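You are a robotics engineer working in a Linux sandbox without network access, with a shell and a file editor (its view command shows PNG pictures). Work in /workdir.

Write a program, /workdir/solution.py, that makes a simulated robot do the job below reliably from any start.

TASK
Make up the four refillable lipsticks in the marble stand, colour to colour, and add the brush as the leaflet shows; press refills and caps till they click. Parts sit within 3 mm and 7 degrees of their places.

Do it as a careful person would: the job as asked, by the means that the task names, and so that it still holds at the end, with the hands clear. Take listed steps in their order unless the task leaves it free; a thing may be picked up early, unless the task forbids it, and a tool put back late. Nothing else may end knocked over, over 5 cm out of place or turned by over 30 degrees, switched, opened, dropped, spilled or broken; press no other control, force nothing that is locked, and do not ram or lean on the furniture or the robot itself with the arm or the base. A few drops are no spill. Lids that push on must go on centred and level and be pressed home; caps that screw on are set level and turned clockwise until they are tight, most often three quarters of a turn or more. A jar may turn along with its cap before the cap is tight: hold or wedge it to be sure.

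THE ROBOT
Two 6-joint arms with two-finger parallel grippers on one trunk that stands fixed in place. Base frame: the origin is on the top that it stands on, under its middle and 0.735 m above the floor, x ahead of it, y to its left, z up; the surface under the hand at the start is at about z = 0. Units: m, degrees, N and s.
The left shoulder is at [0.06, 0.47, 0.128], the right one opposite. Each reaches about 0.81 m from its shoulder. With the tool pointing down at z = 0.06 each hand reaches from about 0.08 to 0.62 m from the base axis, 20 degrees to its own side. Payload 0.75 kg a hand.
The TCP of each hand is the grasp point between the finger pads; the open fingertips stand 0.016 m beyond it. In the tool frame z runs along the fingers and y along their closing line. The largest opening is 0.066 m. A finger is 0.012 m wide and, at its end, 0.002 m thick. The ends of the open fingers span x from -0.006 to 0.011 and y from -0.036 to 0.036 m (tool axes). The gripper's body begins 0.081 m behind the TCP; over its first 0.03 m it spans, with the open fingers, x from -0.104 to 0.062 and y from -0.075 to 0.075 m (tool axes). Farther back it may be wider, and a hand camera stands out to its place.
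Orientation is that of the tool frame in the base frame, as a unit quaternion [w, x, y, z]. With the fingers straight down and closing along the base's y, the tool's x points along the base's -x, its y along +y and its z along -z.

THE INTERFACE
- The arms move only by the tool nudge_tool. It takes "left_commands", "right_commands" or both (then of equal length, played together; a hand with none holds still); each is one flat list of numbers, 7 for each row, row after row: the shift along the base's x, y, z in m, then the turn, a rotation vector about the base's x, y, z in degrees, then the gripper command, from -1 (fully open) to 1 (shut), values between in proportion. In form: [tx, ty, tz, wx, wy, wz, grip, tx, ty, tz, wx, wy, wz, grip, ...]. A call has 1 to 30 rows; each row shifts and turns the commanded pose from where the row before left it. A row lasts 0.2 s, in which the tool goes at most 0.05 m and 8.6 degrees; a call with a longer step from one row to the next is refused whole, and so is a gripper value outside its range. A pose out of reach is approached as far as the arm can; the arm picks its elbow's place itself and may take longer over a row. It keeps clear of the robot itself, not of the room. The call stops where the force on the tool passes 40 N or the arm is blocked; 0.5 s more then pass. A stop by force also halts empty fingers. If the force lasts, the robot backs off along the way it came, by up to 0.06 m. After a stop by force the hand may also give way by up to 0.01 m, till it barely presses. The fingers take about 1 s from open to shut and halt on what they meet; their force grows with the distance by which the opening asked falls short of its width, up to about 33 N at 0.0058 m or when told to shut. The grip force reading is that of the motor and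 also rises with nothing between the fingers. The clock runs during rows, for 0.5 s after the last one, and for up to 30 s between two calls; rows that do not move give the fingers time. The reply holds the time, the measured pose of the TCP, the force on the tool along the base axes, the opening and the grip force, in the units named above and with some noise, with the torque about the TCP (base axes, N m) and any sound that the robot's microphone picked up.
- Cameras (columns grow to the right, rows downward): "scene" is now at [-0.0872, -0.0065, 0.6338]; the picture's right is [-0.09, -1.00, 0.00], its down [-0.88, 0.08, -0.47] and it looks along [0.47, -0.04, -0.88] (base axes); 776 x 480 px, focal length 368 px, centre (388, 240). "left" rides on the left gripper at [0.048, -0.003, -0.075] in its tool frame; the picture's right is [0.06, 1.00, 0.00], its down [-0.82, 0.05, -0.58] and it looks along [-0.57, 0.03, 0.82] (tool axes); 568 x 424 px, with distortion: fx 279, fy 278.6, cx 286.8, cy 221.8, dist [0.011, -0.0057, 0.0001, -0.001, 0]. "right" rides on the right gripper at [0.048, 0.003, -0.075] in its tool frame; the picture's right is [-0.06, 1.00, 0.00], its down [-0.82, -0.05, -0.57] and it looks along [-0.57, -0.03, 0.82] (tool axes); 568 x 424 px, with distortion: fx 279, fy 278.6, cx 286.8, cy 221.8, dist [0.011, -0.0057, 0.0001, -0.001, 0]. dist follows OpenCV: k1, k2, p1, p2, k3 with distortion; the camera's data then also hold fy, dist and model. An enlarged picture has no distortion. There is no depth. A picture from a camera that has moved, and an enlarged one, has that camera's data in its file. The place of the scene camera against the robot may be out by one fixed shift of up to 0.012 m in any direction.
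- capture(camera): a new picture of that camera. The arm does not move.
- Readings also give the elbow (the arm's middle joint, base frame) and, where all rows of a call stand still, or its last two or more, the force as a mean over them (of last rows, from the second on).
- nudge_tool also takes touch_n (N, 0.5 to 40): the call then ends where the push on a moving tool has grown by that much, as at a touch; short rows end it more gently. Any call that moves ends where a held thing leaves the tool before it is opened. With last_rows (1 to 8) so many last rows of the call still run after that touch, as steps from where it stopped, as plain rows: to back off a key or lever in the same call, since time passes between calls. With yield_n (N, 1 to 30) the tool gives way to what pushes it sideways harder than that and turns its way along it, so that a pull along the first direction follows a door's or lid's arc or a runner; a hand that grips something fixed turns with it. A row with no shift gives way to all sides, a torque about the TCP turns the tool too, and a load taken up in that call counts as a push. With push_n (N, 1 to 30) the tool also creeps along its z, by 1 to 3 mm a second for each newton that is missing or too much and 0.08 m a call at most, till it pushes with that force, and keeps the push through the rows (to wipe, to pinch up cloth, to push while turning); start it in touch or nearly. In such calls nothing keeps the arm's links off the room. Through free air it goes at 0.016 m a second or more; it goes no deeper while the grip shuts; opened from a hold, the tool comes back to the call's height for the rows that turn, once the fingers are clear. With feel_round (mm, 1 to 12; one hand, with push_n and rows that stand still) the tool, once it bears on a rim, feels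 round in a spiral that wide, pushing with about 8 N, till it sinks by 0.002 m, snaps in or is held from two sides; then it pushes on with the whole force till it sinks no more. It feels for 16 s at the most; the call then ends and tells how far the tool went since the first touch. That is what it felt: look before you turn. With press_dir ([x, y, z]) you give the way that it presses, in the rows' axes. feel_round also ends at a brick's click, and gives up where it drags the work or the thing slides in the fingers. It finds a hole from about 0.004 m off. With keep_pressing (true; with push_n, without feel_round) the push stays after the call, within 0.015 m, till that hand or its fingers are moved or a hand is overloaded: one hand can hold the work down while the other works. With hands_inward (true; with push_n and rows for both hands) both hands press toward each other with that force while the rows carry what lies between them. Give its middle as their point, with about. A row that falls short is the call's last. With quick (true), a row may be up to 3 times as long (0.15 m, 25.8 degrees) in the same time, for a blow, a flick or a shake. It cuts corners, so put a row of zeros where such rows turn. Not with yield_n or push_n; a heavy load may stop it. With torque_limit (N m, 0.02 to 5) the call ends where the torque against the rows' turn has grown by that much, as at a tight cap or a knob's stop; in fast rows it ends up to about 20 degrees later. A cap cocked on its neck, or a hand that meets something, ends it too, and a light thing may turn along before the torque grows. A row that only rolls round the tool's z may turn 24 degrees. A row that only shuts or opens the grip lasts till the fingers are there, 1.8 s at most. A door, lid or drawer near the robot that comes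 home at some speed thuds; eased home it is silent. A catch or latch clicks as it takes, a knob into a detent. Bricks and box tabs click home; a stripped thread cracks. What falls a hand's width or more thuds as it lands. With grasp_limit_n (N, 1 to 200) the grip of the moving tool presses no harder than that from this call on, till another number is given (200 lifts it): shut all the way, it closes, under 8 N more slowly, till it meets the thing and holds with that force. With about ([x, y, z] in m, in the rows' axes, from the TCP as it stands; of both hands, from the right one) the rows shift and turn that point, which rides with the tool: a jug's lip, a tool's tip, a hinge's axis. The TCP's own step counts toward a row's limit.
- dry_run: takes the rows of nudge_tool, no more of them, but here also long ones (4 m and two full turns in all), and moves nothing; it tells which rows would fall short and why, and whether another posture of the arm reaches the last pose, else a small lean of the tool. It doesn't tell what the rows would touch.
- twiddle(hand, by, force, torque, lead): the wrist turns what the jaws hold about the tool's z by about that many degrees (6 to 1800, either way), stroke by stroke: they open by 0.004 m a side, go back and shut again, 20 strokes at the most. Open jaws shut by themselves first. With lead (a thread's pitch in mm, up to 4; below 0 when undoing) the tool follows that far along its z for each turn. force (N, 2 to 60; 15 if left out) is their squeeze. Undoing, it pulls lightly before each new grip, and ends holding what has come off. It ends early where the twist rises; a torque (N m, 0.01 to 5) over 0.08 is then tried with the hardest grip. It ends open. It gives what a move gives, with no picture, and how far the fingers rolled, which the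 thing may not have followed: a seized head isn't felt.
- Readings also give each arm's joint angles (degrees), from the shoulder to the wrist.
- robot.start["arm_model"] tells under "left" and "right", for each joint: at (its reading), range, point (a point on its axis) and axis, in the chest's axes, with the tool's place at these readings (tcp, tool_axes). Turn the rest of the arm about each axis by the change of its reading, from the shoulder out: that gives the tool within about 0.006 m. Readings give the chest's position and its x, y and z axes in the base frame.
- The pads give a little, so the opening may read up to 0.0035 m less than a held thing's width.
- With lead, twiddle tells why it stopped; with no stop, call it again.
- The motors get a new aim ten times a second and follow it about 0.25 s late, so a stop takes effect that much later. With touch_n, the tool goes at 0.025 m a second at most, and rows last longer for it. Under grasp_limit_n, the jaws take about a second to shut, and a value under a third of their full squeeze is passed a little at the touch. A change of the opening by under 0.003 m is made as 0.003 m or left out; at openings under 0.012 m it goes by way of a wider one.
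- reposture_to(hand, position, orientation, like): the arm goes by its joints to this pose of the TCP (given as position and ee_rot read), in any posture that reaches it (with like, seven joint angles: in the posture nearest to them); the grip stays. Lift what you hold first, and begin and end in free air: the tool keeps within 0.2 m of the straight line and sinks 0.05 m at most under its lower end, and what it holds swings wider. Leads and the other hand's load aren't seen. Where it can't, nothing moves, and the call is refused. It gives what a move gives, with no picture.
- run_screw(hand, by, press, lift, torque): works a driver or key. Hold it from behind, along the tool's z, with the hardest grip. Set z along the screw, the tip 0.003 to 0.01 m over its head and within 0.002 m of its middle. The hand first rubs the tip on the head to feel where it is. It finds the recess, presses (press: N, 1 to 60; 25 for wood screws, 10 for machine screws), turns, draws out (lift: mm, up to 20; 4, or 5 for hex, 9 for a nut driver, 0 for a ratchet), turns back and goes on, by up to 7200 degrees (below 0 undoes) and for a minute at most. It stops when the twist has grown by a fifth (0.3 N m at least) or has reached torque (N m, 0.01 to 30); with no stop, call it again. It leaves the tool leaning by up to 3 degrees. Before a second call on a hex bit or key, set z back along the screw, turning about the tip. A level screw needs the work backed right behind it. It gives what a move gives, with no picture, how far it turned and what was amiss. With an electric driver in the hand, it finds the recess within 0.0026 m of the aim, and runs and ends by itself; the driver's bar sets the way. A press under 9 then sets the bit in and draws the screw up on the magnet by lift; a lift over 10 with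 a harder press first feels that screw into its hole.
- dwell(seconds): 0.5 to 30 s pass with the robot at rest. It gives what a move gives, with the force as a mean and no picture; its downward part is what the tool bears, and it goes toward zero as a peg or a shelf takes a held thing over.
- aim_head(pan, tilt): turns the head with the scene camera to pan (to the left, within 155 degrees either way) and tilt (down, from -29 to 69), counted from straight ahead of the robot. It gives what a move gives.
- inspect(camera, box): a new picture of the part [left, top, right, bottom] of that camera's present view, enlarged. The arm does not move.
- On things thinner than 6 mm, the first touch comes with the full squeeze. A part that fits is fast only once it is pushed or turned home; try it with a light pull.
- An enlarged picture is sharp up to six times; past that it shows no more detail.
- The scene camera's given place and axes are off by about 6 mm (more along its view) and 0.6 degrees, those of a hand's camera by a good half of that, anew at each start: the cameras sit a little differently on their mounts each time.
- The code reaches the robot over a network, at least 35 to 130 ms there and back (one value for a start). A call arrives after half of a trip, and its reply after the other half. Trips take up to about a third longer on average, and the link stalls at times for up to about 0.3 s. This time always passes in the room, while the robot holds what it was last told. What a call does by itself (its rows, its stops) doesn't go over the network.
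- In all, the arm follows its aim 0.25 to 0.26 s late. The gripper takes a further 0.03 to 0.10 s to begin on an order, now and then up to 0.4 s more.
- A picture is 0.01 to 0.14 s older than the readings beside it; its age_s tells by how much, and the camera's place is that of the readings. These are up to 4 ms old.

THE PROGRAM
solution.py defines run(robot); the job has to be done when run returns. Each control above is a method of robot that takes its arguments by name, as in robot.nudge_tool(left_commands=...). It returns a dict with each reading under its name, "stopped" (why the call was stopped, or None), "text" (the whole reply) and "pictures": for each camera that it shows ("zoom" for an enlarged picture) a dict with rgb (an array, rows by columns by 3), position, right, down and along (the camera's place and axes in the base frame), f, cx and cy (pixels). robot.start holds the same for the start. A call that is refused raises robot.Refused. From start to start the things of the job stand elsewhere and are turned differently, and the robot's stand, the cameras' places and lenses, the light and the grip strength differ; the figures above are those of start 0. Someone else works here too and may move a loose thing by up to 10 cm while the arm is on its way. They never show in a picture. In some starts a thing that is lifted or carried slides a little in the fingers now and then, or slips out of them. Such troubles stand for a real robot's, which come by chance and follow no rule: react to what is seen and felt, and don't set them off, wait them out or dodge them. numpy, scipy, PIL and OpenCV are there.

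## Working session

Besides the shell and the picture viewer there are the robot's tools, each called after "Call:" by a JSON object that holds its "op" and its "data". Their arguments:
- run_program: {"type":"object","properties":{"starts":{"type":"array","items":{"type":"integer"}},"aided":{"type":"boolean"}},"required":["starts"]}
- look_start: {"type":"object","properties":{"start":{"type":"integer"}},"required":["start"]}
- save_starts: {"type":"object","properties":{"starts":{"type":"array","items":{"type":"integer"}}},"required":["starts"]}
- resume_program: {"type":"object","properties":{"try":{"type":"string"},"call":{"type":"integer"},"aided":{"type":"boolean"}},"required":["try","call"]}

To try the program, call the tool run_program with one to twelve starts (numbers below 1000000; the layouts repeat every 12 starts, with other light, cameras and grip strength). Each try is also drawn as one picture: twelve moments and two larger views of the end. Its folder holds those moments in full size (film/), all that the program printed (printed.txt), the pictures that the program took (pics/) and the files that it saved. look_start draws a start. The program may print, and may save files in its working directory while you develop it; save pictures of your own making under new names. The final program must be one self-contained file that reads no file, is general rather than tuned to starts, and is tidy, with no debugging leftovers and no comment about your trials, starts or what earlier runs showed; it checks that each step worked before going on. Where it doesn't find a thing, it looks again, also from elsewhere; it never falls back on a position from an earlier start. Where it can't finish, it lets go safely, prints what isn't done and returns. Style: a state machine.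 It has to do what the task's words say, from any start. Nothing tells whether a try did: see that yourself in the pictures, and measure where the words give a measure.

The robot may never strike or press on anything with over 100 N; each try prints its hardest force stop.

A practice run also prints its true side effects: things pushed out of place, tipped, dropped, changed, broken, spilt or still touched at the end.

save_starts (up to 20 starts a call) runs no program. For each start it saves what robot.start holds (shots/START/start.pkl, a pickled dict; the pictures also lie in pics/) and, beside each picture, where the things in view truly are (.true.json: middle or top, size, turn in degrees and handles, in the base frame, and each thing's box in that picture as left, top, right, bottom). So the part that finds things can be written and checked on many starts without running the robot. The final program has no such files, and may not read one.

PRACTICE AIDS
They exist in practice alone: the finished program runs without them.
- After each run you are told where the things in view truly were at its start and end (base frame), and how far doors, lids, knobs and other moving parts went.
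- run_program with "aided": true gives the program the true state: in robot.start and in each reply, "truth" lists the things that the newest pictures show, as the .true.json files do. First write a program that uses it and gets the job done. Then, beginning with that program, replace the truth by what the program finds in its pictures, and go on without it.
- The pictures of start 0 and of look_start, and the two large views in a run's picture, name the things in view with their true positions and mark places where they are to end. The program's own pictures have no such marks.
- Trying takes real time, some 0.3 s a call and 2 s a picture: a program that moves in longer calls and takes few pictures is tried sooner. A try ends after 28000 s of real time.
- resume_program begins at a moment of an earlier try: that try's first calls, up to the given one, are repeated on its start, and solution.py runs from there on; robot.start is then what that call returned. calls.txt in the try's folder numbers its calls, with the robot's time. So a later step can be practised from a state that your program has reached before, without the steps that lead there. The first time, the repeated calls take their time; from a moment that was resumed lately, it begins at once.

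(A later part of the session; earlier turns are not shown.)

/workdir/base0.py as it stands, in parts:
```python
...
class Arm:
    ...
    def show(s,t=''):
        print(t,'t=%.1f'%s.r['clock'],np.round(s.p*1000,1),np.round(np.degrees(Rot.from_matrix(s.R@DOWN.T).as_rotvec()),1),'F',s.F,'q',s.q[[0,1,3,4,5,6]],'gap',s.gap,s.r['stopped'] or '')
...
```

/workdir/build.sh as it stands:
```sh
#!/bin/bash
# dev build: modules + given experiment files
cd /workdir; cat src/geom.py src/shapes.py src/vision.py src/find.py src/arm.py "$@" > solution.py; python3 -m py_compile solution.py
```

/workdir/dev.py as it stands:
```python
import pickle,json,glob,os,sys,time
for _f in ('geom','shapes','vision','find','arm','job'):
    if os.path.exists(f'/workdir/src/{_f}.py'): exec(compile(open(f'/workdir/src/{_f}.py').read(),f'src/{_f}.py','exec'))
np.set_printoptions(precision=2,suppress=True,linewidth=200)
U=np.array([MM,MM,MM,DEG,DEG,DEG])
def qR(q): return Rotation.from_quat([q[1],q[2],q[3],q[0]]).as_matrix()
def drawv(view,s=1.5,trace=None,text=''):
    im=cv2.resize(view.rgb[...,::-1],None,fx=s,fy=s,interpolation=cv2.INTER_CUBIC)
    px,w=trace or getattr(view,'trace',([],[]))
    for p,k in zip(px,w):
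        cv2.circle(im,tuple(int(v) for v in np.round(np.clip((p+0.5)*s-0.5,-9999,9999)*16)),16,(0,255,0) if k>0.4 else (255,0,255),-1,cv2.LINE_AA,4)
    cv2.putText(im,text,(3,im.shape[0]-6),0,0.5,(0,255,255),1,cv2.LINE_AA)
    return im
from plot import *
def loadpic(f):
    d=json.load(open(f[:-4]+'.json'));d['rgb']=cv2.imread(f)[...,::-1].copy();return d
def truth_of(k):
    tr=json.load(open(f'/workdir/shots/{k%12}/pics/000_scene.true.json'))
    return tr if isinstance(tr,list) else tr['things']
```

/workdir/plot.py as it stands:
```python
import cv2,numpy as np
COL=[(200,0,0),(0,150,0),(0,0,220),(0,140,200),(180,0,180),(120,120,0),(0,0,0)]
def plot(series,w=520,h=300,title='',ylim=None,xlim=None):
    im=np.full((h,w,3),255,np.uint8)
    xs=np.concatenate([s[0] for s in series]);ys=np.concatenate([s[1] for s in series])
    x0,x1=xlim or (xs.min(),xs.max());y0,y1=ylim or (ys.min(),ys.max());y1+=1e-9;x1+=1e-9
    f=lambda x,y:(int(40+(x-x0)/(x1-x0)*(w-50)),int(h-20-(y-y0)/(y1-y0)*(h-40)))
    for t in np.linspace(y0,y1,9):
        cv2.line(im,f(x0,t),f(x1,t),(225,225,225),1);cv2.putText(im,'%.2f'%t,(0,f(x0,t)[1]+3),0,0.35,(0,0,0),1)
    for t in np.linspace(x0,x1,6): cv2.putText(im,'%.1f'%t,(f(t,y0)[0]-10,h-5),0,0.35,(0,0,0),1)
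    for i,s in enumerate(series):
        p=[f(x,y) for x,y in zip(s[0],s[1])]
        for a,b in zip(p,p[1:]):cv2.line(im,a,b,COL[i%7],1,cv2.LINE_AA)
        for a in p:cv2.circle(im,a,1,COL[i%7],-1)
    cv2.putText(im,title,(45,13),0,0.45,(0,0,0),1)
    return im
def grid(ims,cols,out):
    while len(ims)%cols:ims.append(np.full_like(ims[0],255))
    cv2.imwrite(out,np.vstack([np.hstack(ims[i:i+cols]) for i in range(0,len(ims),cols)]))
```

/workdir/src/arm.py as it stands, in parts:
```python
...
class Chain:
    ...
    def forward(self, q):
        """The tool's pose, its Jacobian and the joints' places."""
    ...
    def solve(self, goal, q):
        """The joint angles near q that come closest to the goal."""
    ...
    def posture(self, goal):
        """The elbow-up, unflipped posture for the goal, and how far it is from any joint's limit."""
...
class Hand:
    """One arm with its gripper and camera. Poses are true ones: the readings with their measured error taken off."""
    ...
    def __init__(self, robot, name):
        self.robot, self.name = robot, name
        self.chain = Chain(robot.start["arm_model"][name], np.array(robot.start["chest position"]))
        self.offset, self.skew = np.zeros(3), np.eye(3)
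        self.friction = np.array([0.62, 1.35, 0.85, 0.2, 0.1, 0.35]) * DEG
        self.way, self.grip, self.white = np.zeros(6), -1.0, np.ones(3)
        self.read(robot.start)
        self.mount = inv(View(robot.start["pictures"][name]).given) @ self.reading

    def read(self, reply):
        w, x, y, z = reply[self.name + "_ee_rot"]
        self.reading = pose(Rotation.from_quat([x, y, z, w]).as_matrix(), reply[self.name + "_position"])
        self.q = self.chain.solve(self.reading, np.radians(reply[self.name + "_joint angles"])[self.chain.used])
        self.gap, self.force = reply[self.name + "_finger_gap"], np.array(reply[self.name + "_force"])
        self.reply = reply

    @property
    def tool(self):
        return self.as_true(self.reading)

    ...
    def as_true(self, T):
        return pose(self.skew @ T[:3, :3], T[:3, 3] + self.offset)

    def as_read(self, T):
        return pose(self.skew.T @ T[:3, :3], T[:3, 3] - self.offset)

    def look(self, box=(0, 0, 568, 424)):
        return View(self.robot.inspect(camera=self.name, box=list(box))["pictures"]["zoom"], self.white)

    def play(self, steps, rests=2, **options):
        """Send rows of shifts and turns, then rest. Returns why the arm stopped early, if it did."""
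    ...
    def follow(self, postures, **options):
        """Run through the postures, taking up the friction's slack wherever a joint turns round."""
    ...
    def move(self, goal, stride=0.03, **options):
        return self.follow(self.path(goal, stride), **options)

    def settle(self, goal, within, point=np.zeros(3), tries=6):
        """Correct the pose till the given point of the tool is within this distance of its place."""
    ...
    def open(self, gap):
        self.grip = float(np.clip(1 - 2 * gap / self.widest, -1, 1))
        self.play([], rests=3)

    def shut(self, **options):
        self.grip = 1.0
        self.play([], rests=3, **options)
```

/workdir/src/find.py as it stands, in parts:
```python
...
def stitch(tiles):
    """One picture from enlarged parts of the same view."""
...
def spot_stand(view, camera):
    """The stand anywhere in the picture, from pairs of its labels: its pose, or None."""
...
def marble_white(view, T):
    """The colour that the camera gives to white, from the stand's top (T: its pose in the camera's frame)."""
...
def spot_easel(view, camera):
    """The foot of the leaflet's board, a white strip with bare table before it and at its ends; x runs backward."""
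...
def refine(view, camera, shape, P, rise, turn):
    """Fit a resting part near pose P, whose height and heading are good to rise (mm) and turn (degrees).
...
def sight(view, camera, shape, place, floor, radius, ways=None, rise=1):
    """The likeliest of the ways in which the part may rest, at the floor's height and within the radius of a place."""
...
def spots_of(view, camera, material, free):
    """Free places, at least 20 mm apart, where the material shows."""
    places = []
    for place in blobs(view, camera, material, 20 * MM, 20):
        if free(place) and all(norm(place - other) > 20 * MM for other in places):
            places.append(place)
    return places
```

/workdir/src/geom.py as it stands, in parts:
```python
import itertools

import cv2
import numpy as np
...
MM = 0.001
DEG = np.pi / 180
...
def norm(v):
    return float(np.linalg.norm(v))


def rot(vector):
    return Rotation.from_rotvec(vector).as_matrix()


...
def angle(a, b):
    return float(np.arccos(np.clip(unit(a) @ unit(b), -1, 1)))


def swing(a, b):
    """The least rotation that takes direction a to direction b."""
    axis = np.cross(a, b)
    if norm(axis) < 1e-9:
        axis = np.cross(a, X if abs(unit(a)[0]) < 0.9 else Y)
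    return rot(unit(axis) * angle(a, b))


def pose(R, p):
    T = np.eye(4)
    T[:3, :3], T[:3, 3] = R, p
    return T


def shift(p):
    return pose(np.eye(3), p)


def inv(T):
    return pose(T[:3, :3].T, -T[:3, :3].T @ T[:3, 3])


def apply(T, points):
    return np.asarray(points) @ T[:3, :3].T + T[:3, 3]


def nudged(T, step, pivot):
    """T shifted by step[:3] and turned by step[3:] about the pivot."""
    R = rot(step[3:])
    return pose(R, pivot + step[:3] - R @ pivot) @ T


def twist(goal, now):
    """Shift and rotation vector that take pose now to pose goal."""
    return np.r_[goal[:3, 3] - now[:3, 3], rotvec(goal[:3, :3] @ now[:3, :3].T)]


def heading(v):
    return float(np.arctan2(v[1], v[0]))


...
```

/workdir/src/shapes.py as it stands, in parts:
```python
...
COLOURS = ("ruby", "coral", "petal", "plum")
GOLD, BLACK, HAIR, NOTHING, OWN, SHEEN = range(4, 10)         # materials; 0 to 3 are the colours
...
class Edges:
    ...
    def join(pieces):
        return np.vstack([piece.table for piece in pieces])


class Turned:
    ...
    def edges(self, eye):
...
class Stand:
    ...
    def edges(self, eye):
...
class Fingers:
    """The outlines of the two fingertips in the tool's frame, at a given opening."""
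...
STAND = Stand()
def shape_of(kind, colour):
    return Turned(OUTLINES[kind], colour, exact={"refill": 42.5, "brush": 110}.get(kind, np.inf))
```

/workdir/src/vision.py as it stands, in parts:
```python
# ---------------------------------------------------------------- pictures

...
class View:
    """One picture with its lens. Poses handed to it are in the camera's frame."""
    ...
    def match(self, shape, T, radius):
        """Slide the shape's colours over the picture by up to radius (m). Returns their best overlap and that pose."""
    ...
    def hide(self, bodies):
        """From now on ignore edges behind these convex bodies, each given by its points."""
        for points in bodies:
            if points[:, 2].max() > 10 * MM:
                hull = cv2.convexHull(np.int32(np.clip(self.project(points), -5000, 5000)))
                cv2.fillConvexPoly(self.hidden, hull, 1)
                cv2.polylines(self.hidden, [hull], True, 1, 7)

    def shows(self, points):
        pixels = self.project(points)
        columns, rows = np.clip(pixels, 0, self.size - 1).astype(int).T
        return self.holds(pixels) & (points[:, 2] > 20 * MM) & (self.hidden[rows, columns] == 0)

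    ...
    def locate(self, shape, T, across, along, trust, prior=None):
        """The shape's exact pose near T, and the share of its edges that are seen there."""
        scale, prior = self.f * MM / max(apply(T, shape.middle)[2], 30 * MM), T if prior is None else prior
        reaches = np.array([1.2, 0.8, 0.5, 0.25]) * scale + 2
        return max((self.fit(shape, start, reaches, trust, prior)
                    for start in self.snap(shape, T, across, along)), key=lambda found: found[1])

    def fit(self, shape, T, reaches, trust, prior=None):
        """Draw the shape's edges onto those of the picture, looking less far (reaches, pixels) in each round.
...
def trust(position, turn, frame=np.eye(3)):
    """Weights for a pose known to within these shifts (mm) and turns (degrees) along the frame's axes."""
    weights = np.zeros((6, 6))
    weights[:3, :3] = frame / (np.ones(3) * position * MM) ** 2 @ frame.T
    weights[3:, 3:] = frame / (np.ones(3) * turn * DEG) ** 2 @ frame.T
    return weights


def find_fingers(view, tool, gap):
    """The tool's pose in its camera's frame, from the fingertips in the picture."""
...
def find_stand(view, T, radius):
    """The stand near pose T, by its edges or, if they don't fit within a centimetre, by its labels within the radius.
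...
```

```bash
cd /workdir && cat > src/plan.py <<'EOF'


# ---------------------------------------------------------------- parts, and room for the hands

DOWN = np.diag([-1.0, 1.0, -1.0])
FLOOR = 4 * MM                                                # the trays' floor
Kind = namedtuple("Kind", "grip lying_grip mouths home clicks")
KINDS = {                                                     # grips from the foot; mouths and home over the stand's top
    "case": Kind(33 * MM, 22 * MM, (0,), -12 * MM, False),
    "refill": Kind(41 * MM, 33 * MM, (18 * MM,), 2 * MM, True),
    "cap": Kind(38 * MM, 30 * MM, (58 * MM, 45 * MM), 18 * MM, True),
    "brush": Kind(48 * MM, 48 * MM, (0,), -20 * MM, False),
}
GRIPPER = np.array([*itertools.product((-22, 22), range(-75, 76, 25), (-81, -111)),
                    *itertools.product((-104, -80, -52), (-25, 0, 25), (-81, -111)),
                    *itertools.product((42, 60), (-22, 0, 22), (-72, -111))]) * MM


class Part:
    def __init__(self, kind, socket, below=None):
        self.kind, self.socket, self.below = KINDS[kind], socket, below
        self.name = kind if kind == "brush" else f"{COLOURS[socket]} {kind}"
        self.shape = shape_of(kind, socket)
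        self.marker = GOLD if kind == "brush" else socket     # the material that it is looked for by
        self.pose = None                                      # where it rests, while that is known
        self.seated, self.done, self.tries = False, False, 0

    @property
    def middle(self):
        return apply(self.pose, self.shape.middle)

    @property
    def lying(self):
        return abs(self.pose[2, 2]) < 0.7

    def place(self, stand, height=None):
        """Its pose on its socket's axis: at home, or with its foot at this height."""
        return stand @ shift(STAND.sockets[self.socket] + (self.kind.home if height is None else height) * Z)

    def ways(self):
        """Its present attitude, with some doubt about its heading if it lies."""
        level = shift(-self.middle * [1, 1, 0]) @ self.pose
        return [pose(rot(Z * turn * DEG), 0) @ level for turn in ((0, -4, 4, -8, 8) if self.lying else (0,))]

    def grips(self):
        """For each lean of the hand about its closing line: its cost, and the tool's poses in the part's frame."""
        if self.lying:
            leans, spins, height, bite = (43,), (0, 180), self.kind.lying_grip, np.array([3.5, 0, 8]) * MM
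        else:
            leans, spins, height, bite = (0, -7, 7, -14, 14), range(0, 360, 20), self.kind.grip, 2 * MM * X
        for lean in leans:
            turns = [rot(Z * spin * DEG) @ DOWN @ rot(Y * lean * DEG) for spin in spins]
            yield (lean / 30) ** 2, [pose(R, height * Z - R @ bite) for R in turns]


class Solid:
    """A block that stands on the origin of its frame, with rounded upright edges; a cylinder if it has no sides."""

    def __init__(self, T, height, rounding=0.0, half=(0, 0)):
        self.back, self.height, self.rounding, self.half = inv(T), height, rounding, half

    def distance(self, points):
        p = apply(self.back, points)
        side = np.linalg.norm(np.maximum(np.abs(p[..., :2]) - self.half, 0), axis=-1) - self.rounding
        up = np.maximum(-p[..., 2], p[..., 2] - self.height)
        return np.hypot(np.maximum(side, 0), np.maximum(up, 0)) + np.minimum(np.maximum(side, up), 0)


def shortfall(value, worst, fine):
    """A cost that grows from 0 at the fine value to 1 at the worst, and steeply beyond."""
    lack = max(fine - value, 0) / (fine - worst)
    return lack ** 2 + 20 * max(lack - 1, 0)


def crowding(T, gap, solids):
    """The cost of having the hand at this pose among the solids."""
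    fingers, body = apply(T, np.vstack(Fingers(gap).wedges)), apply(T, GRIPPER)
    return sum(shortfall(solid.distance(fingers).min(), MM, 10 * MM)
               + shortfall(solid.distance(body).min(), 8 * MM, 30 * MM) for solid in solids)


def strain(hand, T):
    """The cost of reaching this pose: joints near their limits, or an elbow too straight to be steered finely."""
    q, margin = hand.chain.posture(hand.as_read(T))
    return shortfall(margin, 5 * DEG, 25 * DEG) + shortfall(q[2], 38 * DEG, 62 * DEG) + (q[5] / 6) ** 2
EOF
cat > src/job.py <<'EOF'


# ---------------------------------------------------------------- the job

class Upset(Exception):
    """A move ended early, or the part has left the fingers."""


class Job:
    """A state machine: each state is a method that returns the next one, or None at the end."""

    most_tries = 6

    def __init__(self, robot):
        self.robot = robot
        self.hands = [Hand(robot, name) for name in ("left", "right")]
        self.hand = self.part = self.grip = self.held = self.stand = self.easel = None
        self.parts, below = [], [None] * 4
        for kind, sockets in (("case", (3, 2, 1, 0)), ("refill", (0, 1, 2, 3)), ("cap", (3, 2, 1, 0))):
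            for socket in sockets:
                below[socket] = Part(kind, socket, below[socket])
                self.parts.append(below[socket])
        self.parts.append(Part("brush", 4))
        self.surveys = self.checks = 0

    def run(self):
        state = self.prepare
        while state:
            log(self, state.__name__)  #DEV
            try:
                state = state()
            except Upset as upset:
                log(self, 'UPSET', upset)  #DEV
                state = self.recover

    # ------------------------------------------------------------ what is known of the table

    def placed(self):
        return [part for part in self.parts if part.pose is not None]

    def solids(self, but=None):
        """Everything that a hand must keep clear of."""
        solids = [Solid(shift((FLOOR - 1) * Z), 1, 2), Solid(pose(rot(-14 * DEG * Y), 0), 0.7, 0.055)]
        solids += [Solid(shift(hand.chain.points[0] * [1, 1, 0]), 0.2, 0.06) for hand in self.hands]
        if self.stand is not None:
            solids.append(Solid(self.stand @ shift(-STAND.height * Z), STAND.height, half=STAND.half_size))
        if self.easel is not None:
            solids.append(Solid(self.easel @ pose(rot(30 * DEG * Y), 0) @ shift(0.04 * X), 0.31, half=(0.05, 0.215)))
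        return solids + [Solid(part.pose, part.shape.length, part.shape.radius) for part in self.placed() if part is not but]

    def raised(self, T, load=None):
        """The pose over T at which the hand, and its load (points in the tool's frame), clear every part."""
        tops = [apply(part.pose, part.shape.hull)[:, 2].max() for part in self.placed()]
        points = np.vstack([GRIPPER, Fingers.middle] + ([] if load is None else [load]))
        return shift(max(max(tops + [0.05]) + 0.02 - apply(T, points)[:, 2].min(), 0) * Z) @ T

    def move_stand(self, stand):
        self.stand = pose(rot(Z * heading(stand[:3, 0])), [*stand[:2, 3], STAND.height])
        for part in self.parts:
            if part.seated:
                part.pose = part.place(self.stand)

    def on_stand(self, place):
        return (np.abs(apply(inv(self.stand), place)[:2]) < STAND.half_size).all()

    def is_free(self, place):
        """Whether a place is neither taken by a known part nor part of the leaflet's pictures."""
        back, side, _ = (-1, 0, 0) if self.easel is None else apply(inv(self.easel), place)
        return (back < -0.01 or abs(side) > 0.22 + 0.5 * back) and all(
            Solid(part.pose, part.shape.length, part.shape.radius).distance(place) > 4 * MM for part in self.placed())

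    # ------------------------------------------------------------ moving and looking

    def load(self):
        return None if self.held is None else apply(self.held, self.part.shape.hull)

    def check(self, stopped):
        if stopped or self.held is not None and self.hand.gap < self.part.shape.radius:
            raise Upset(stopped)

    def travel(self, goal):
        """Rise over everything, and cross to above the goal by the roomiest way."""
        hand = self.hand
        up, over = self.raised(hand.tool, self.load()), self.raised(goal, self.load())
        if up[2, 3] > hand.tool[2, 3] + 3 * MM:
            self.check(hand.move(up))
        solids, best = self.solids(), (np.inf, None)
        for bow in (0 * X, 0.04 * X, 0.04 * Z, -0.04 * X, 0.08 * X, 0.06 * (X + Z)):
            path = hand.path(over, bow=bow)
            cost = max(crowding(hand.as_true(hand.chain.forward(q)[0]), hand.gap, solids)
                       + shortfall(q[2], 20 * DEG, 35 * DEG) for q in path) + norm(bow)
            best = min(best, (cost, path), key=lambda option: option[0])
            if cost < 0.15:
                break
        log(self, 'travel', 'cost %.2f' % best[0], bow)  #DEV
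        self.check(hand.follow(best[1]))

    def park(self):
        """Take the working hand to its side of the table, out of every camera's way."""
        if self.hand:
            self.travel(pose(DOWN, [0.24, 0.4 * np.sign(self.hand.chain.points[0, 1]), 0.22]))
            self.hand = None

    def take_up(self, hand):
        if hand is not self.hand:
            self.park()
            self.hand = hand

    def blockers(self, hand, tool, gap, held=None, part=None):
        """What hides the stand from the hand's camera at this pose of the tool, in the camera's frame."""
        bodies = [apply(hand.mount, hull) for hull in Fingers(gap).hulls]
        if held is not None:
            bodies.append(apply(hand.mount @ held, part.shape.hull))
        return bodies + [apply(hand.mount @ inv(tool) @ other.pose, other.shape.hull) for other in self.parts if other.seated]

    def look(self):
        view = self.hand.look()
        view.hide(apply(self.hand.mount, hull) for hull in Fingers(self.hand.gap + 2 * MM).hulls)
        return view

    def see_stand(self, view):
        """Correct the hand's readings by the stand, or the stand's place if that has changed. Tells if it was found."""
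        hand, fingers = self.hand, view.hidden
        view.hide(self.blockers(hand, hand.tool, hand.gap + 2 * MM, self.held, self.part))
        T, score = find_stand(view, inv(hand.camera) @ self.stand, 40 * MM)
        log(self, 'stand', '%.2f' % score, view=view, T=T)  #DEV
        view.hidden = fingers
        if score < 0.35:
            return False
        seen, near = hand.camera @ T, apply(inv(self.stand), hand.tool[:3, 3]) * [1, 1, 0]
        if hand.calibrated and (norm((apply(seen, near) - apply(self.stand, near))[:2]) > 12 * MM
                                or angle(seen[:3, 0] * [1, 1, 0], self.stand[:3, 0]) > 5 * DEG):
            self.move_stand(seen)
        hand.locate(self.stand @ inv(T))
        return True

    def see_held(self, view):
        """Measure how the part sits in the fingers, where it may have slid or swung. Tells if it was found."""
        hand, shape = self.hand, self.part.shape
        before, frame = hand.mount @ self.held, hand.mount[:3, :3]
        T, share = view.locate(shape, before, 3 * MM, 6 * MM, trust([5, 1, 5], [1, 3, 1], frame))
        if share < 0.65:
            pads = apply(hand.mount, 8 * MM * Z)
            starts = [nudged(before, np.r_[-slide * before[:3, 2], turn * DEG * frame[:, 1]], pads)
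                      for slide in np.arange(-10, 21, 10) * MM for turn in range(-40, 41, 8)]
            starts.sort(key=lambda start: -view.match(shape, start, 3 * MM)[0])
            for start in starts[:4]:
                found = view.locate(shape, start, 4 * MM, 8 * MM, trust([8, 1, 8], [1, 8, 1], frame))
                T, share = max((T, share), found, key=lambda fit: fit[1])
        log(self, 'held', '%.2f' % share, twist(inv(hand.mount) @ T, self.held) / U, view=view, T=T)  #DEV
        if share > 0.4:
            self.held = inv(hand.mount) @ T
        return share > 0.4

    def overview(self):
        """The table as the head's camera sees it, with that camera's pose corrected by the stand; None without it."""
        self.park()
        pan, tilt = ((0, 67), (10, 62), (-10, 69), (25, 66), (-25, 66))[self.surveys % 5]
        self.surveys += 1
        self.robot.aim_head(pan=pan, tilt=tilt)
        picture = stitch([self.robot.inspect(camera="scene", box=[left, top, left + 323, top + 200])["pictures"]["zoom"]
                          for top in (40, 238) for left in (66, 387)])
        view = View(picture)
        stand = spot_stand(view, view.given)
        if stand is None:
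            return None, None
        self.move_stand(stand)
        return View(picture, marble_white(view, inv(view.given) @ stand)), shift((STAND.height - stand[2, 3]) * Z) @ view.given

    def seek(self, view, camera, ways):
        """Look for the missing parts, resting in these ways, wherever their colours show. The best fits go first."""
        found = []
        for part in self.parts:
            if part.pose is None and (ways is None or part.marker != GOLD):
                for place in spots_of(view, camera, part.marker, self.is_free):
                    floor = STAND.height if self.on_stand(place) else FLOOR
                    found.append((*sight(view, camera, part.shape, place, floor, 0.35 * part.shape.length + 10 * MM, ways), part))
        for score, P, part in sorted(found, key=lambda fit: -fit[0]):
            if score > 0.55 and part.pose is None and self.is_free(apply(P, part.shape.middle)):
                part.pose = P
                log(self, 'found', part.name, '%.2f' % score, part.middle / MM, P[:3, 2])  #DEV

    def best_place(self, hand, part, held):
        """The cost of the best way to bring the part home as it is held, and the tool's orientation for it."""
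        solids, gap, options = self.solids(part), 2 * part.shape.radius + 10 * MM, []
        for spin in np.arange(0, 360, 15) * DEG:
            T = part.place(self.stand) @ pose(rot(Z * spin), 0) @ inv(held)
            options.append((crowding(T, gap, solids) + strain(hand, self.raised(T, apply(held, part.shape.hull))), T))
        best = (np.inf, None)
        for cost, T in sorted(options, key=lambda option: option[0])[:10]:
            near = shift((part.kind.mouths[0] - part.kind.home + 8 * MM) * Z) @ T
            back = hand.mount @ inv(near) @ self.stand
            hand.view.hide(self.blockers(hand, near, 2 * part.shape.radius, held, part))
            shown = hand.view.shows(apply(back, STAND.edges(inv(back)[:3, 3])[:, :3])).sum()
            best = min(best, (cost + strain(hand, T) + shortfall(shown, 40, 200), T[:3, :3]), key=lambda option: option[0])
        return best

    def goal(self, height):
        """The tool's pose that holds the part upright over its socket, with its foot at this height."""
        R = swing(self.facing @ self.held[:3, 2], Z) @ self.facing
        return pose(R, self.part.place(self.stand, height)[:3, 3] - R @ self.held[:3, 3])

    def foot(self):
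        """The held part's foot, from the middle of its socket."""
        return apply(self.hand.tool, self.held[:3, 3]) - self.part.place(self.stand, 0)[:3, 3]

    def push(self, depth):
        """Ask the hand down by this much. Returns the force that it then meets."""
        hand = self.hand
        stopped = hand.follow([hand.chain.solve(hand.as_read(shift(-depth * Z) @ hand.tool), hand.q)])
        self.idle = min(self.idle, hand.force[2])
        log(self, 'push', self.foot() / MM, hand.force, stopped, hand.clicked)  #DEV
        self.check(stopped)
        return hand.force[2] - self.idle

    def ease(self):
        """Take back what the arm was asked to go beyond the part's seat."""
        lag = max(self.hand.force[2] - self.idle, 0) / 1250
        self.hand.play([np.r_[lag / 4 * Z, 0, 0, 0]] * 4)
        log(self, 'ease', self.foot() / MM, self.hand.force)  #DEV

    # ------------------------------------------------------------ states

    def prepare(self):
        """Draw both hands back to their sides, and measure where their fingers are in their cameras."""
        for hand in self.hands:
            self.hand = hand
            self.check(hand.move(pose(DOWN, [0.22, hand.tool[1, 3], 0.24])))
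            self.park()
            for turn in (0, 30, -30, 60):
                if turn:
                    hand.move(pose(rot(Z * turn * DEG) @ DOWN, hand.tool[:3, 3]))
                mount, share = find_fingers(hand.look((130, 100, 430, 324)), hand.mount, hand.gap)
                if share > 0.7:
                    hand.mount = mount
                    break
        return self.survey

    def survey(self):
        """Find the stand, the leaflet and every loose part with the head's camera."""
        for _ in range(5):
            view, camera = self.overview()
            if view is None:
                continue
            if self.easel is None:
                self.easel = spot_easel(view, camera)
            for part in self.placed():
                if not part.seated:
                    score, P = sight(view, camera, part.shape, part.middle, 0, 15 * MM, part.ways())
                    part.pose = P if score > 0.55 else None
            if not any(part.tries for part in self.parts):
                self.seek(view, camera, [np.eye(4)])
            self.seek(view, camera, None)
            if len(self.placed()) == len(self.parts):
                break
        return self.finish if self.stand is None else self.choose

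    def choose(self):
        """Take the next part of the leaflet's order, and plan which hand takes it, and how."""
        ready = [part for part in self.parts if not part.done and part.tries < self.most_tries
                 and (part.below is None or part.below.done)]
        if not ready:
            return self.inspect
        part = self.part = ready[0]
        part.tries += 1
        if part.pose is None:
            part.tries += 1
            return self.survey
        solids, best = self.solids(part), (np.inf, None, None)
        for hand in self.hands:
            if norm((part.middle - hand.chain.points[0])[:2]) < 0.65:
                for lean_cost, grips in part.grips():
                    if lean_cost < best[0]:
                        costs = [crowding(T, 2 * part.shape.radius + 18 * MM, solids) + strain(hand, T)
                                 + strain(hand, self.raised(T)) for T in part.pose @ grips]
                        grip = grips[np.argmin(costs)]
                        cost = lean_cost + min(costs) + self.best_place(hand, part, inv(grip))[0]
                        best = min(best, (cost, hand, grip), key=lambda option: option[0])
        cost, hand, self.grip = best
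        log(self, 'plan', part.name, 'cost %.2f' % cost, hand and hand.name, hand and 'lean %.0f' % (angle(self.grip[:3, 2], -Z) / DEG))  #DEV
        if cost > 12:
            part.pose = None
            return self.choose
        self.take_up(hand)
        return self.approach if hand.calibrated else self.calibrate

    def calibrate(self):
        """Show the stand to the hand's camera, which tells where the hand truly is."""
        hand = self.hand
        self.travel(pose(rot(Z * np.pi / 2) @ self.stand[:3, :3] @ DOWN, self.stand[:3, 3] + 0.1 * Z))
        view = self.look()
        if not self.see_stand(view):
            return self.survey
        hand.white, hand.calibrated = marble_white(view, inv(hand.camera) @ self.stand), True
        return self.approach

    def approach(self):
        """Close in on the part along the fingers, looking twice on the way."""
        hand, part = self.hand, self.part
        hand.open(2 * part.shape.radius + 18 * MM)
        grasp = part.pose @ self.grip
        self.travel(grasp @ shift(-(self.raised(grasp)[2, 3] - grasp[2, 3]) / abs(grasp[2, 2]) * Z))
        for radius in (30 * MM, 6 * MM):
            score, P = sight(self.look(), hand.camera, part.shape, part.middle, 0, radius, part.ways(), rise=5)
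            log(self, 'part', '%.2f' % score, twist(P, part.pose) / U, view=hand.view, T=inv(hand.camera) @ P)  #DEV
            if score < 0.55:
                part.pose, part.seated = None, False
                return self.survey
            part.pose = pose(swing(part.pose[:3, 2], P[:3, 2]) @ part.pose[:3, :3], P[:3, 3])
            self.check(hand.move(part.pose @ self.grip @ shift(-32 * MM * Z * (radius > 10 * MM)), stride=radius))
        return self.grasp

    def grasp(self):
        hand, part = self.hand, self.part
        hand.settle(part.pose @ self.grip, 1.5 * MM, tries=4)
        log(self, 'at', twist(hand.tool, part.pose @ self.grip) / U)  #DEV
        self.idle, held = hand.force[2], inv(hand.tool) @ part.pose
        hand.shut()
        log(self, 'shut', hand.gap / MM, hand.reply[hand.name + '_gripper_force'])  #DEV
        if not -4 * MM < hand.gap - 2 * part.shape.radius < 2 * MM:
            raise Upset("the part is not between the fingers")
        self.held = shift(-apply(held, part.kind.grip * Z)[1] * Y) @ held
        if part.seated:
            return self.press
        part.pose = None
        return self.carry

    def carry(self):
        """Lift the part, see how it is held, and take it over its socket."""
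        hand = self.hand
        self.check(hand.move(shift(12 * MM * Z) @ hand.tool, stride=6 * MM))
        self.check(hand.move(self.raised(hand.tool, self.load())))
        self.see_held(self.look())
        cost, self.facing = self.best_place(hand, self.part, self.held)
        self.travel(self.goal(self.part.kind.mouths[0] + 20 * MM))
        log(self, 'over', 'cost %.2f' % cost, hand.q / DEG)  #DEV
        self.entries = 0
        return self.align

    def align(self):
        """Bring the part's foot just over its seat, by pictures of both."""
        hand, mouth = self.hand, self.part.kind.mouths[0]
        for _ in range(5):
            view, before = self.look(), self.foot()
            if not (self.see_held(view) and self.see_stand(view)):
                return self.reconsider
            log(self, 'foot', before / MM, self.foot() / MM)  #DEV
            if norm(self.foot()[:2]) < 4 * MM and self.foot()[2] < mouth + 14 * MM:
                break
            if norm(self.foot()[:2]) > 15 * MM:
                self.travel(self.goal(mouth + 20 * MM))
            else:
                self.check(hand.move(self.goal(mouth + 9 * MM), stride=10 * MM))
        self.idle = hand.force[2]
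        return self.insert

    def reconsider(self):
        """The stand or the part wasn't made out: rise, find the stand again with the head's camera, and come back."""
        hand = self.hand
        self.part.tries += 1
        if self.part.tries >= self.most_tries:
            return self.put_down
        self.overview()
        self.hand = hand
        return self.carry

    def insert(self):
        """Let the part down into its seat in short steps; back out and aim anew if it meets anything on the way."""
        hand, kind = self.hand, self.part.kind
        for mouth in kind.mouths:
            self.check(hand.move(self.goal(mouth + 4 * MM), stride=5 * MM))
            hand.settle(self.goal(mouth + 3 * MM), 0.7 * MM, self.held[:3, 3])
            log(self, 'settled', self.foot() / MM, len(hand.log)); hand.log.clear()  #DEV
        hand.clicked = False
        for _ in range(20):
            left = self.foot()[2] - kind.home
            if left < 4 * MM or hand.clicked:
                return self.press
            if self.push(np.clip(left - 2 * MM, 3 * MM, 6 * MM)) > 7:
                break
        if self.foot()[2] < (kind.mouths[-1] + kind.home) / 2:
            return self.press
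        self.entries += 1
        self.ease()
        self.check(hand.move(self.goal(kind.mouths[0] + 10 * MM), stride=5 * MM))
        return self.align if self.entries < 5 else self.put_down

    def press(self):
        """Press a refill or cap till it clicks; set a case or the brush on the bottom of its hole."""
        hand, kind = self.hand, self.part.kind
        force = hand.force[2] - self.idle
        for _ in range(16):
            if hand.clicked or force > (28 if kind.clicks else 5) or self.foot()[2] < kind.home - 7 * MM:
                break
            force = self.push(3 * MM)
        self.ease()
        return self.release

    def release(self):
        """Let go, draw back, and see that the part stands in its place."""
        hand, part = self.hand, self.part
        hand.open(2 * part.shape.radius + 10 * MM)
        self.held, part.seated, part.pose = None, True, part.place(self.stand)
        self.check(hand.move(hand.tool @ shift(-40 * MM * Z), stride=10 * MM))
        view = self.look()
        self.see_stand(view)
        score, P = refine(view, hand.camera, part.shape, part.pose, 3, 3)
        miss = apply(P, part.shape.middle) - part.middle
        log(self, 'check', part.name, '%.2f' % score, twist(P, part.pose) / U, hand.clicked, view=view, T=inv(hand.camera) @ P)  #DEV
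        part.done = hand.clicked if part.kind.clicks else score > 0.5 and norm(miss) < 5 * MM
        if not part.done and score < 0.5:
            part.pose, part.seated = None, False
            return self.survey
        return self.choose

    def put_down(self):
        return self.finish

    def recover(self):
        """After a bump or a slip: go on with the part if it is still held, else rise and look for it."""
        hand = self.hand
        self.upsets = getattr(self, 'upsets', 0) + 1
        if self.upsets > 8:
            return None
        if self.held is not None and hand.gap > self.part.shape.radius:
            return self.carry
        self.held = None
        hand.open(2 * self.part.shape.radius + 18 * MM)
        hand.move(shift(0.04 * Z) @ hand.tool)
        return self.survey

    def inspect(self):
        view, camera = self.overview()
        for part in self.parts[8:]:  #DEV
            if part.seated:  #DEV
                score, P = refine(view, camera, part.shape, part.pose, 1, 3)  #DEV
                log(self, 'final', part.name, '%.2f' % score, twist(P, part.pose) / U)  #DEV
        return self.finish

    def finish(self):
        self.park()
        left = [part.name for part in self.parts if not part.done]
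        print("Not done: " + ", ".join(left) if left else "All four lipsticks are made up and the brush is in place.")


def run(robot):
    Job(robot).run()
EOF
cat > src/devlog.py <<'EOF'

import pickle, time
np.set_printoptions(precision=1, suppress=True, linewidth=250, formatter={'float_kind': lambda v: '%.1f' % v})
U = np.array([MM, MM, MM, DEG, DEG, DEG])
LOG = open('log.txt', 'w'); RECS = []; T0 = time.time()
def log(job, tag, *things, view=None, T=None):
    hand = job.hand or job.hands[0]
    text = '%d %.0f %s %s' % (job.robot.n, job.robot.clock, tag, ' '.join(str(t) for t in things))
    if view is not None:
        RECS.append(dict(tag=tag, n=job.robot.last_pic, hand=hand.name, part=job.part and job.part.name, T=T, tool=hand.tool, reading=hand.reading, mount=hand.mount, gap=hand.gap, white=hand.white,
                         held=job.held, stand=job.stand, hidden=np.packbits(view.hidden), truth=job.robot.truth, text=text,
                         parts=[(p.name, p.pose, p.seated) for p in job.parts]))
    LOG.write(text + '\n'); LOG.flush()
class Counted:
    def __init__(self, robot): self.r, self.n, self.start, self.clock, self.last_pic, self.truth = robot, 0, robot.start, 0, 0, None
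    def __getattr__(self, name):
        f = getattr(self.r, name)
        if name == 'Refused': return f
        def call(**k):
            r = f(**k); self.n += 1; self.clock = r.get('clock', self.clock)
            if r.get('pictures'): self.last_pic, self.truth = self.n, r.get('truth')
            heard = [l for l in r['text'].split('\n') if l.startswith('heard')]
            if r.get('stopped') or heard: LOG.write('%d ! %s %s\n' % (self.n, r.get('stopped'), heard))
            return r
        return call
_run = run
def run(robot):
    try: _run(Counted(robot))
    finally:
        for r in RECS: r['hidden'] = __import__('zlib').compress(r['hidden'].tobytes())
        pickle.dump(RECS, open('recs.pkl', 'wb')); print('real %.0f s' % (time.time() - T0))
EOF
python3 - <<'EOF'
s=open('src/geom.py').read()
s=s.replace("import itertools\n","import itertools\nfrom collections import namedtuple\n");open('src/geom.py','w').write(s)
s=open('src/vision.py').read()
s=s.replace('''each given by its points."""
''','''each given by its points."""
        self.hidden = np.zeros_like(self.hidden)
''');open('src/vision.py','w').write(s)
s=open('src/arm.py').read()
s=s.replace('''        return View(self.robot.inspect(camera=self.name, box=list(box))["pictures"]["zoom"], self.white)
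''','''        self.view = View(self.robot.inspect(camera=self.name, box=list(box))["pictures"]["zoom"], self.white)
        return self.view
''')
s=s.replace('''        self.read(robot.start)
''','''        self.calibrated = self.clicked = False
        self.read(robot.start)
''')
s=s.replace('''        self.mount = inv(View(robot.start["pictures"][name]).given) @ self.reading
''','''        self.lens = View(robot.start["pictures"][name])
        self.mount = inv(self.lens.given) @ self.reading
''')
s=s.replace('''        self.reply = reply
''','''        self.clicked |= any(line.startswith("heard") and ("snap" in line or "click" in line)
                            for line in reply["text"].splitlines())
        self.reply = reply
''')
open('src/arm.py','w').write(s)
s=open('src/job.py').read()
s=s.replace("hand.view.hide(","hand.lens.hide(").replace("hand.view.shows(","hand.lens.shows(")
open('src/job.py','w').write(s)
EOF
sed -i "s/'find','arm','job'/'find','arm','plan','job'/" dev.py; sed -i 's#src/arm.py#src/arm.py src/plan.py src/job.py#' build.sh
cat > t.py <<'EOF'
from dev import *
NAMES={'case':'lipstick case','refill':'lipstick refill','cap':'refill case cap'}
class Fake:
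    def __init__(s,k): s.start=pickle.load(open(f'shots/{k}/start.pkl','rb'))
def log(*a,**k): pass
import dev;dev.log=log
def setup(k):
    J=Job(Fake(k));tr=truth_of(k)
    st=tr[0];J.move_stand(pose(rot(Z*st['yaw']*DEG),st['centre']))
    e=[t for t in tr if 'leaflet' in t['name']][0];Re=rot(Z*(e['yaw']+90)*DEG);J.easel=pose(Re,np.r_[e['centre'][:2],0]-Re@X*0.0865)
    for p in J.parts:
        if p.name=='brush':
            t=[t for t in tr if 'brush' in t['name']][0];R=rot(Z*(t['yaw']-90)*DEG)@rot(Y*np.pi/2);p.pose=pose(R,t['centre']-R@p.shape.middle)
        else:
            t=[t for t in tr if t['name']==NAMES[p.name.split()[1]]][p.socket];p.pose=shift([*t['centre'][:2],0.004])
    J.take_up=lambda h:setattr(J,'hand',h)
    return J
if __name__=='__main__':
  for k in map(int,sys.argv[1:]):
    J=setup(k);out=[];t0=time.time()
    for _ in range(13):
        J.choose();p,h=J.part,J.hand
        if p.pose is None: out.append(p.name+' FAIL');p.done=True;continue
        qp=h.chain.posture(p.pose@J.grip)[0]/DEG;J.held=inv(J.grip);P=p.pose;p.pose=None
        c,J.facing=J.best_place(h,p,J.held);q=h.chain.posture(J.raised(J.goal(p.kind.mouths[0]),J.load()))[0]/DEG
        lean=np.arcsin(-J.held[0,2]*-1)/DEG
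        out.append('%s%d %s l%.0f q6 %.0f>%.0f q3 %.0f c%.1f'%(p.name.split()[-1][:3],p.socket,h.name[0],lean,qp[5],q[5],q[2],c))
        p.pose=p.place(J.stand);p.seated=p.done=True;J.held=None
    print(k,'%.0fs'%(time.time()-t0),' | '.join(out))
EOF
export OMP_NUM_THREADS=1 OPENBLAS_NUM_THREADS=1; python3 t.py 0 2 & python3 t.py 10 11 > v/o.txt; wait; cat v/o.txt
```

```text
0 14s cas3 l l-7 q6 -9>-8 q3 60 c0.5 | cas2 l l0 q6 -10>-14 q3 69 c0.3 | cas1 l l0 q6 -3>-11 q3 84 c0.3 | cas0 l l0 q6 -9>-34 q3 97 c0.3 | ref0 r l-14 q6 13>-37 q3 57 c0.4 | ref1 r l0 q6 8>51 q3 57 c0.1 | ref2 r l0 q6 -0>56 q3 75 c0.1 | ref3 r l0 q6 6>-9 q3 90 c0.0 | cap3 l l-7 q6 6>29 q3 54 c0.4 | cap2 l l0 q6 5>31 q3 64 c0.1 | cap1 l l0 q6 -4>24 q3 80 c0.1 | cap0 l l0 q6 -4>-24 q3 92 c0.1 | bru4 r l43 q6 -145>-93 q3 126 c0.1
2 16s cas3 l l-7 q6 5>16 q3 54 c0.6 | cas2 l l0 q6 18>-17 q3 63 c0.3 | cas1 l l0 q6 5>25 q3 79 c0.3 | cas0 l l0 q6 1>-43 q3 92 c0.3 | ref0 r l14 q6 2>110 q3 54 c0.4 | ref1 r l0 q6 4>51 q3 62 c0.1 | ref2 r l0 q6 -6>-18 q3 79 c0.1 | ref3 r l0 q6 5>-8 q3 93 c0.0 | cap3 l l-7 q6 -7>16 q3 48 c0.5 | cap2 l l0 q6 -5>18 q3 57 c0.1 | cap1 l l0 q6 7>15 q3 74 c0.1 | cap0 l l0 q6 4>-33 q3 87 c0.1 | bru4 r l43 q6 -145>-86 q3 125 c0.1
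10 10s cas3 l l-7 q6 10>8 q3 54 c0.6 | cas2 l l0 q6 2>-12 q3 65 c0.3 | cas1 l l0 q6 8>37 q3 82 c0.3 | cas0 l l0 q6 7>-13 q3 96 c0.3 | ref0 r l-7 q6 3>76 q3 52 c0.3 | ref1 r l0 q6 3>68 q3 66 c0.1 | ref2 r l0 q6 -6>41 q3 82 c0.0 | ref3 r l0 q6 2>-25 q3 95 c0.0 | cap3 l l-14 q6 -7>-57 q3 51 c0.4 | cap2 l l0 q6 -5>42 q3 59 c0.1 | cap1 l l0 q6 9>42 q3 77 c0.1 | cap0 l l0 q6 5>-3 q3 91 c0.1 | bru4 r l43 q6 -145>-107 q3 133 c0.2
11 9s cas3 l l-7 q6 4>16 q3 58 c0.5 | cas2 l l0 q6 0>-4 q3 69 c0.3 | cas1 l l0 q6 6>2 q3 85 c0.3 | cas0 l l0 q6 2>-2 q3 98 c0.3 | ref0 r l-7 q6 -7>65 q3 49 c0.5 | ref1 r l0 q6 -6>56 q3 61 c0.1 | ref2 r l0 q6 6>33 q3 77 c0.0 | ref3 r l0 q6 -6>20 q3 89 c0.0 | cap3 l l-14 q6 -9>-49 q3 59 c0.2 | cap2 l l0 q6 -7>51 q3 63 c0.1 | cap1 l l0 q6 5>51 q3 80 c0.1 | cap0 l l0 q6 4>7 q3 94 c0.1 | bru4 r l43 q6 -145>101 q3 127 c0.5
```

```bash
cd /workdir && cat > t2.py <<'EOF'
from t import *
for k in range(12):
    J=setup(k)
    for p in J.parts[:-1]: p.pose=p.place(J.stand);p.seated=p.done=True
    J.choose();p,h=J.part,J.hand;G=p.pose@J.grip
    a=h.chain.posture(G)[0]/DEG;b=h.chain.posture(G@shift(-0.13*Z))[0]/DEG
    J.held=inv(J.grip);p.pose=None;c,J.facing=J.best_place(h,p,J.held)
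    print(k,a.round(),b.round(),h.chain.posture(J.goal(0))[0].__truediv__(DEG).round(),'dir %.0f c %.2f'%(heading(J.facing[:,2])/DEG,c))
EOF
python3 t2.py
```

```text
0 [  21.   -7.  161.   95.   39. -145.] [ -17.  -35.  157.   49.   74. -118.] [ 97.  -1. 134. -63.  41. -72.] dir 37 c 0.12
1 [  16.   -2.  156.   84.   44. -143.] [ -15.  -24.  150.   49.   73. -124.] [106.   4. 128. -54.  56. -63.] dir 23 c 0.09
2 [  29.  -12.  167.   93.   40. -145.] [ -18.  -40.  159.   44.   82. -123.] [100.   0. 133. -60.  48. -68.] dir 30 c 0.10
3 [  29.   -9.  164.  100.   37. -146.] [ -15.  -41.  160.   49.   75. -116.] [ 93.  -4. 138. -68.  31. -79.] dir 48 c 0.21
4 [  25.   -9.  164.   93.   40. -145.] [ -18.  -38.  158.   46.   79. -122.] [102.  -6. 140. -66.  38. -73.] dir 46 c 0.13
5 [  19.   -2.  156.   83.   44. -143.] [ -12.  -24.  150.   48.   74. -124.] [ 48.  20. 104.  38.  81.  49.] dir 164 c 0.24
6 [  20.   -6.  160.   87.   42. -144.] [ -16.  -30.  154.   47.   76. -123.] [ 97.  -1. 135. -62.  44. -70.] dir 33 c 0.11
7 [  20.   -2.  156.   86.   43. -143.] [ -11.  -25.  151.   50.   72. -122.] [104.   1. 132. -59.  49. -67.] dir 33 c 0.16
8 [  23.   -4.  158.   86.   43. -144.] [ -10.  -28.  153.   48.   74. -123.] [ 97.  -1. 135. -61.  45. -69.] dir 31 c 0.11
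9 [  29.  -10.  165.   96.   39. -145.] [ -16.  -40.  159.   46.   79. -120.] [ 52.  14. 112.  42.  74.  52.] dir 160 c 0.24
10 [  32.   -9.  164.   94.   40. -145.] [ -11.  -38.  158.   47.   78. -121.] [ 95.  -8. 142. -69.  31. -78.] dir 50 c 0.22
11 [  24.  -10.  165.   96.   39. -145.] [ -21.  -40.  159.   47.   79. -120.] [ 55.  -2. 135.  66.  35.  77.] dir 106 c 0.46
```

```bash
cd /workdir && python3 - <<'EOF'
s=open('src/job.py').read()
s=s.replace('''                        costs = [crowding(T, 2 * part.shape.radius + 18 * MM, solids) + strain(hand, T)
                                 + strain(hand, self.raised(T)) for T in part.pose @ grips]
''','''                        costs = [sum(crowding(way, 2 * part.shape.radius + 18 * MM, solids) for way in (T, T @ FAR))
                                 + strain(hand, T) + strain(hand, self.raised(T @ FAR)) for T in part.pose @ grips]
''')
a=s.index('        grasp = part.pose @ self.grip\n');b=s.index('            score, P = sight(self.look()')
s=s[:a]+'''        self.travel(part.pose @ self.grip @ FAR)
        for back, radius in ((FAR, 30 * MM), (NEAR, 6 * MM)):
            self.check(hand.move(part.pose @ self.grip @ back, stride=15 * MM))
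'''+s[b:]
s=s.replace('''            self.check(hand.move(part.pose @ self.grip @ shift(-32 * MM * Z * (radius > 10 * MM)), stride=radius))
''','')
s=s.replace('''        hand.settle(part.pose @ self.grip, 1.5 * MM, tries=4)
''','''        self.check(hand.move(part.pose @ self.grip @ shift(-3 * MM * Z), stride=6 * MM))
        hand.settle(part.pose @ self.grip, 1.5 * MM, tries=4)
''')
open('src/job.py','w').write(s)
s=open('src/plan.py').read()
s=s.replace('''Kind = named''','''FAR, NEAR = shift(-62 * MM * Z), shift(-32 * MM * Z)          # from a grasp to where the part is looked at
Kind = named''')
open('src/plan.py','w').write(s)
s=open('src/devlog.py').read()
s=s.replace('''if l.startswith('heard')]''','''if name != 'inspect' and not l.startswith(('clock', 'left_', 'right_', 'chest', 'head ')) and 'allow a turn' not in l]''')
open('src/devlog.py','w').write(s)
EOF
python3 t2.py | cut -c1-140 | head -3; ./build.sh src/devlog.py
```

```text
0 [  21.   -7.  161.   95.   39. -145.] [ -17.  -35.  157.   49.   74. -118.] [ 97.  -1. 134. -63.  41. -72.] dir 37 c 0.12
1 [  16.   -2.  156.   84.   44. -143.] [ -15.  -24.  150.   49.   73. -124.] [106.   4. 128. -54.  56. -63.] dir 23 c 0.09
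2 [  29.  -12.  167.   93.   40. -145.] [ -18.  -40.  159.   44.   82. -123.] [100.   0. 133. -60.  48. -68.] dir 30 c 0.10
```

Call:
{"op": "run_program", "data": {"starts": [0], "aided": true}}

```text
start 0: the program ran to its end; ended at 543 s after 325 calls; force stops 0; side effects: none; picture: runs/014_start0/film.png
truly, at the start (base frame, m): marble stand middle [0.15, -0.011, 0.013], turned -98.0 degrees; lipstick case middle [0.058, 0.287, 0.019], turned -88.0 degrees; lipstick case middle [0.123, 0.197, 0.019], turned -88.0 degrees; lipstick case middle [0.059, 0.202, 0.019], turned -88.0 degrees; lipstick case middle [0.118, 0.284, 0.019], turned -88.0 degrees; short lip brush middle [0.225, -0.282, 0.017], turned -10.0 degrees; lipstick refill middle [0.154, -0.234, 0.032], turned -100.0 degrees; refill case cap middle [0.241, 0.203, 0.028], turned -88.0 degrees; lipstick refill middle [0.07, -0.219, 0.032], turned -50.0 degrees; refill case cap middle [0.18, 0.293, 0.028], turned -88.0 degrees; lipstick refill middle [0.156, -0.306, 0.032], turned 0.0 degrees; refill case cap middle [0.242, 0.289, 0.028], turned -88.0 degrees; lipstick refill middle [0.072, -0.29, 0.032], turned 50.0 degrees; refill case cap middle [0.181, 0.207, 0.028], turned -88.0 degrees; refill leaflet middle [0.523, 0.021, 0.133], turned -94.0 degrees; case tray middle [0.15, 0.246, 0.008], turned -88.0 degrees
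truly, at the end (base frame, m): marble stand middle [0.15, -0.011, 0.013], turned -98.0 degrees; lipstick case middle [0.169, 0.084, 0.029], turned -67.0 degrees; lipstick case middle [0.162, 0.029, 0.034], turned -64.0 degrees; lipstick case middle [0.155, -0.016, 0.029], turned -65.0 degrees; lipstick case middle [0.118, 0.284, 0.019], turned -88.0 degrees; short lip brush middle [0.225, -0.282, 0.017], turned -10.0 degrees; refill case cap middle [0.169, 0.084, 0.068], turned -126.0 degrees; lipstick refill middle [0.07, -0.219, 0.032], turned -50.0 degrees; refill case cap middle [0.18, 0.293, 0.028], turned -88.0 degrees; lipstick refill middle [0.156, -0.305, 0.032], turned 0.0 degrees; refill case cap middle [0.242, 0.289, 0.028], turned -88.0 degrees; lipstick refill middle [0.072, -0.29, 0.032], turned 50.0 degrees; refill case cap middle [0.181, 0.207, 0.028], turned -88.0 degrees; refill tray middle [0.138, -0.267, 0.009], turned -100.0 degrees; case tray middle [0.149, 0.246, 0.008], turned -88.0 degrees
Not done: plum case, petal case, coral case, coral refill, petal refill, plum refill, plum cap, petal cap, coral cap, brush
real 556 s
```

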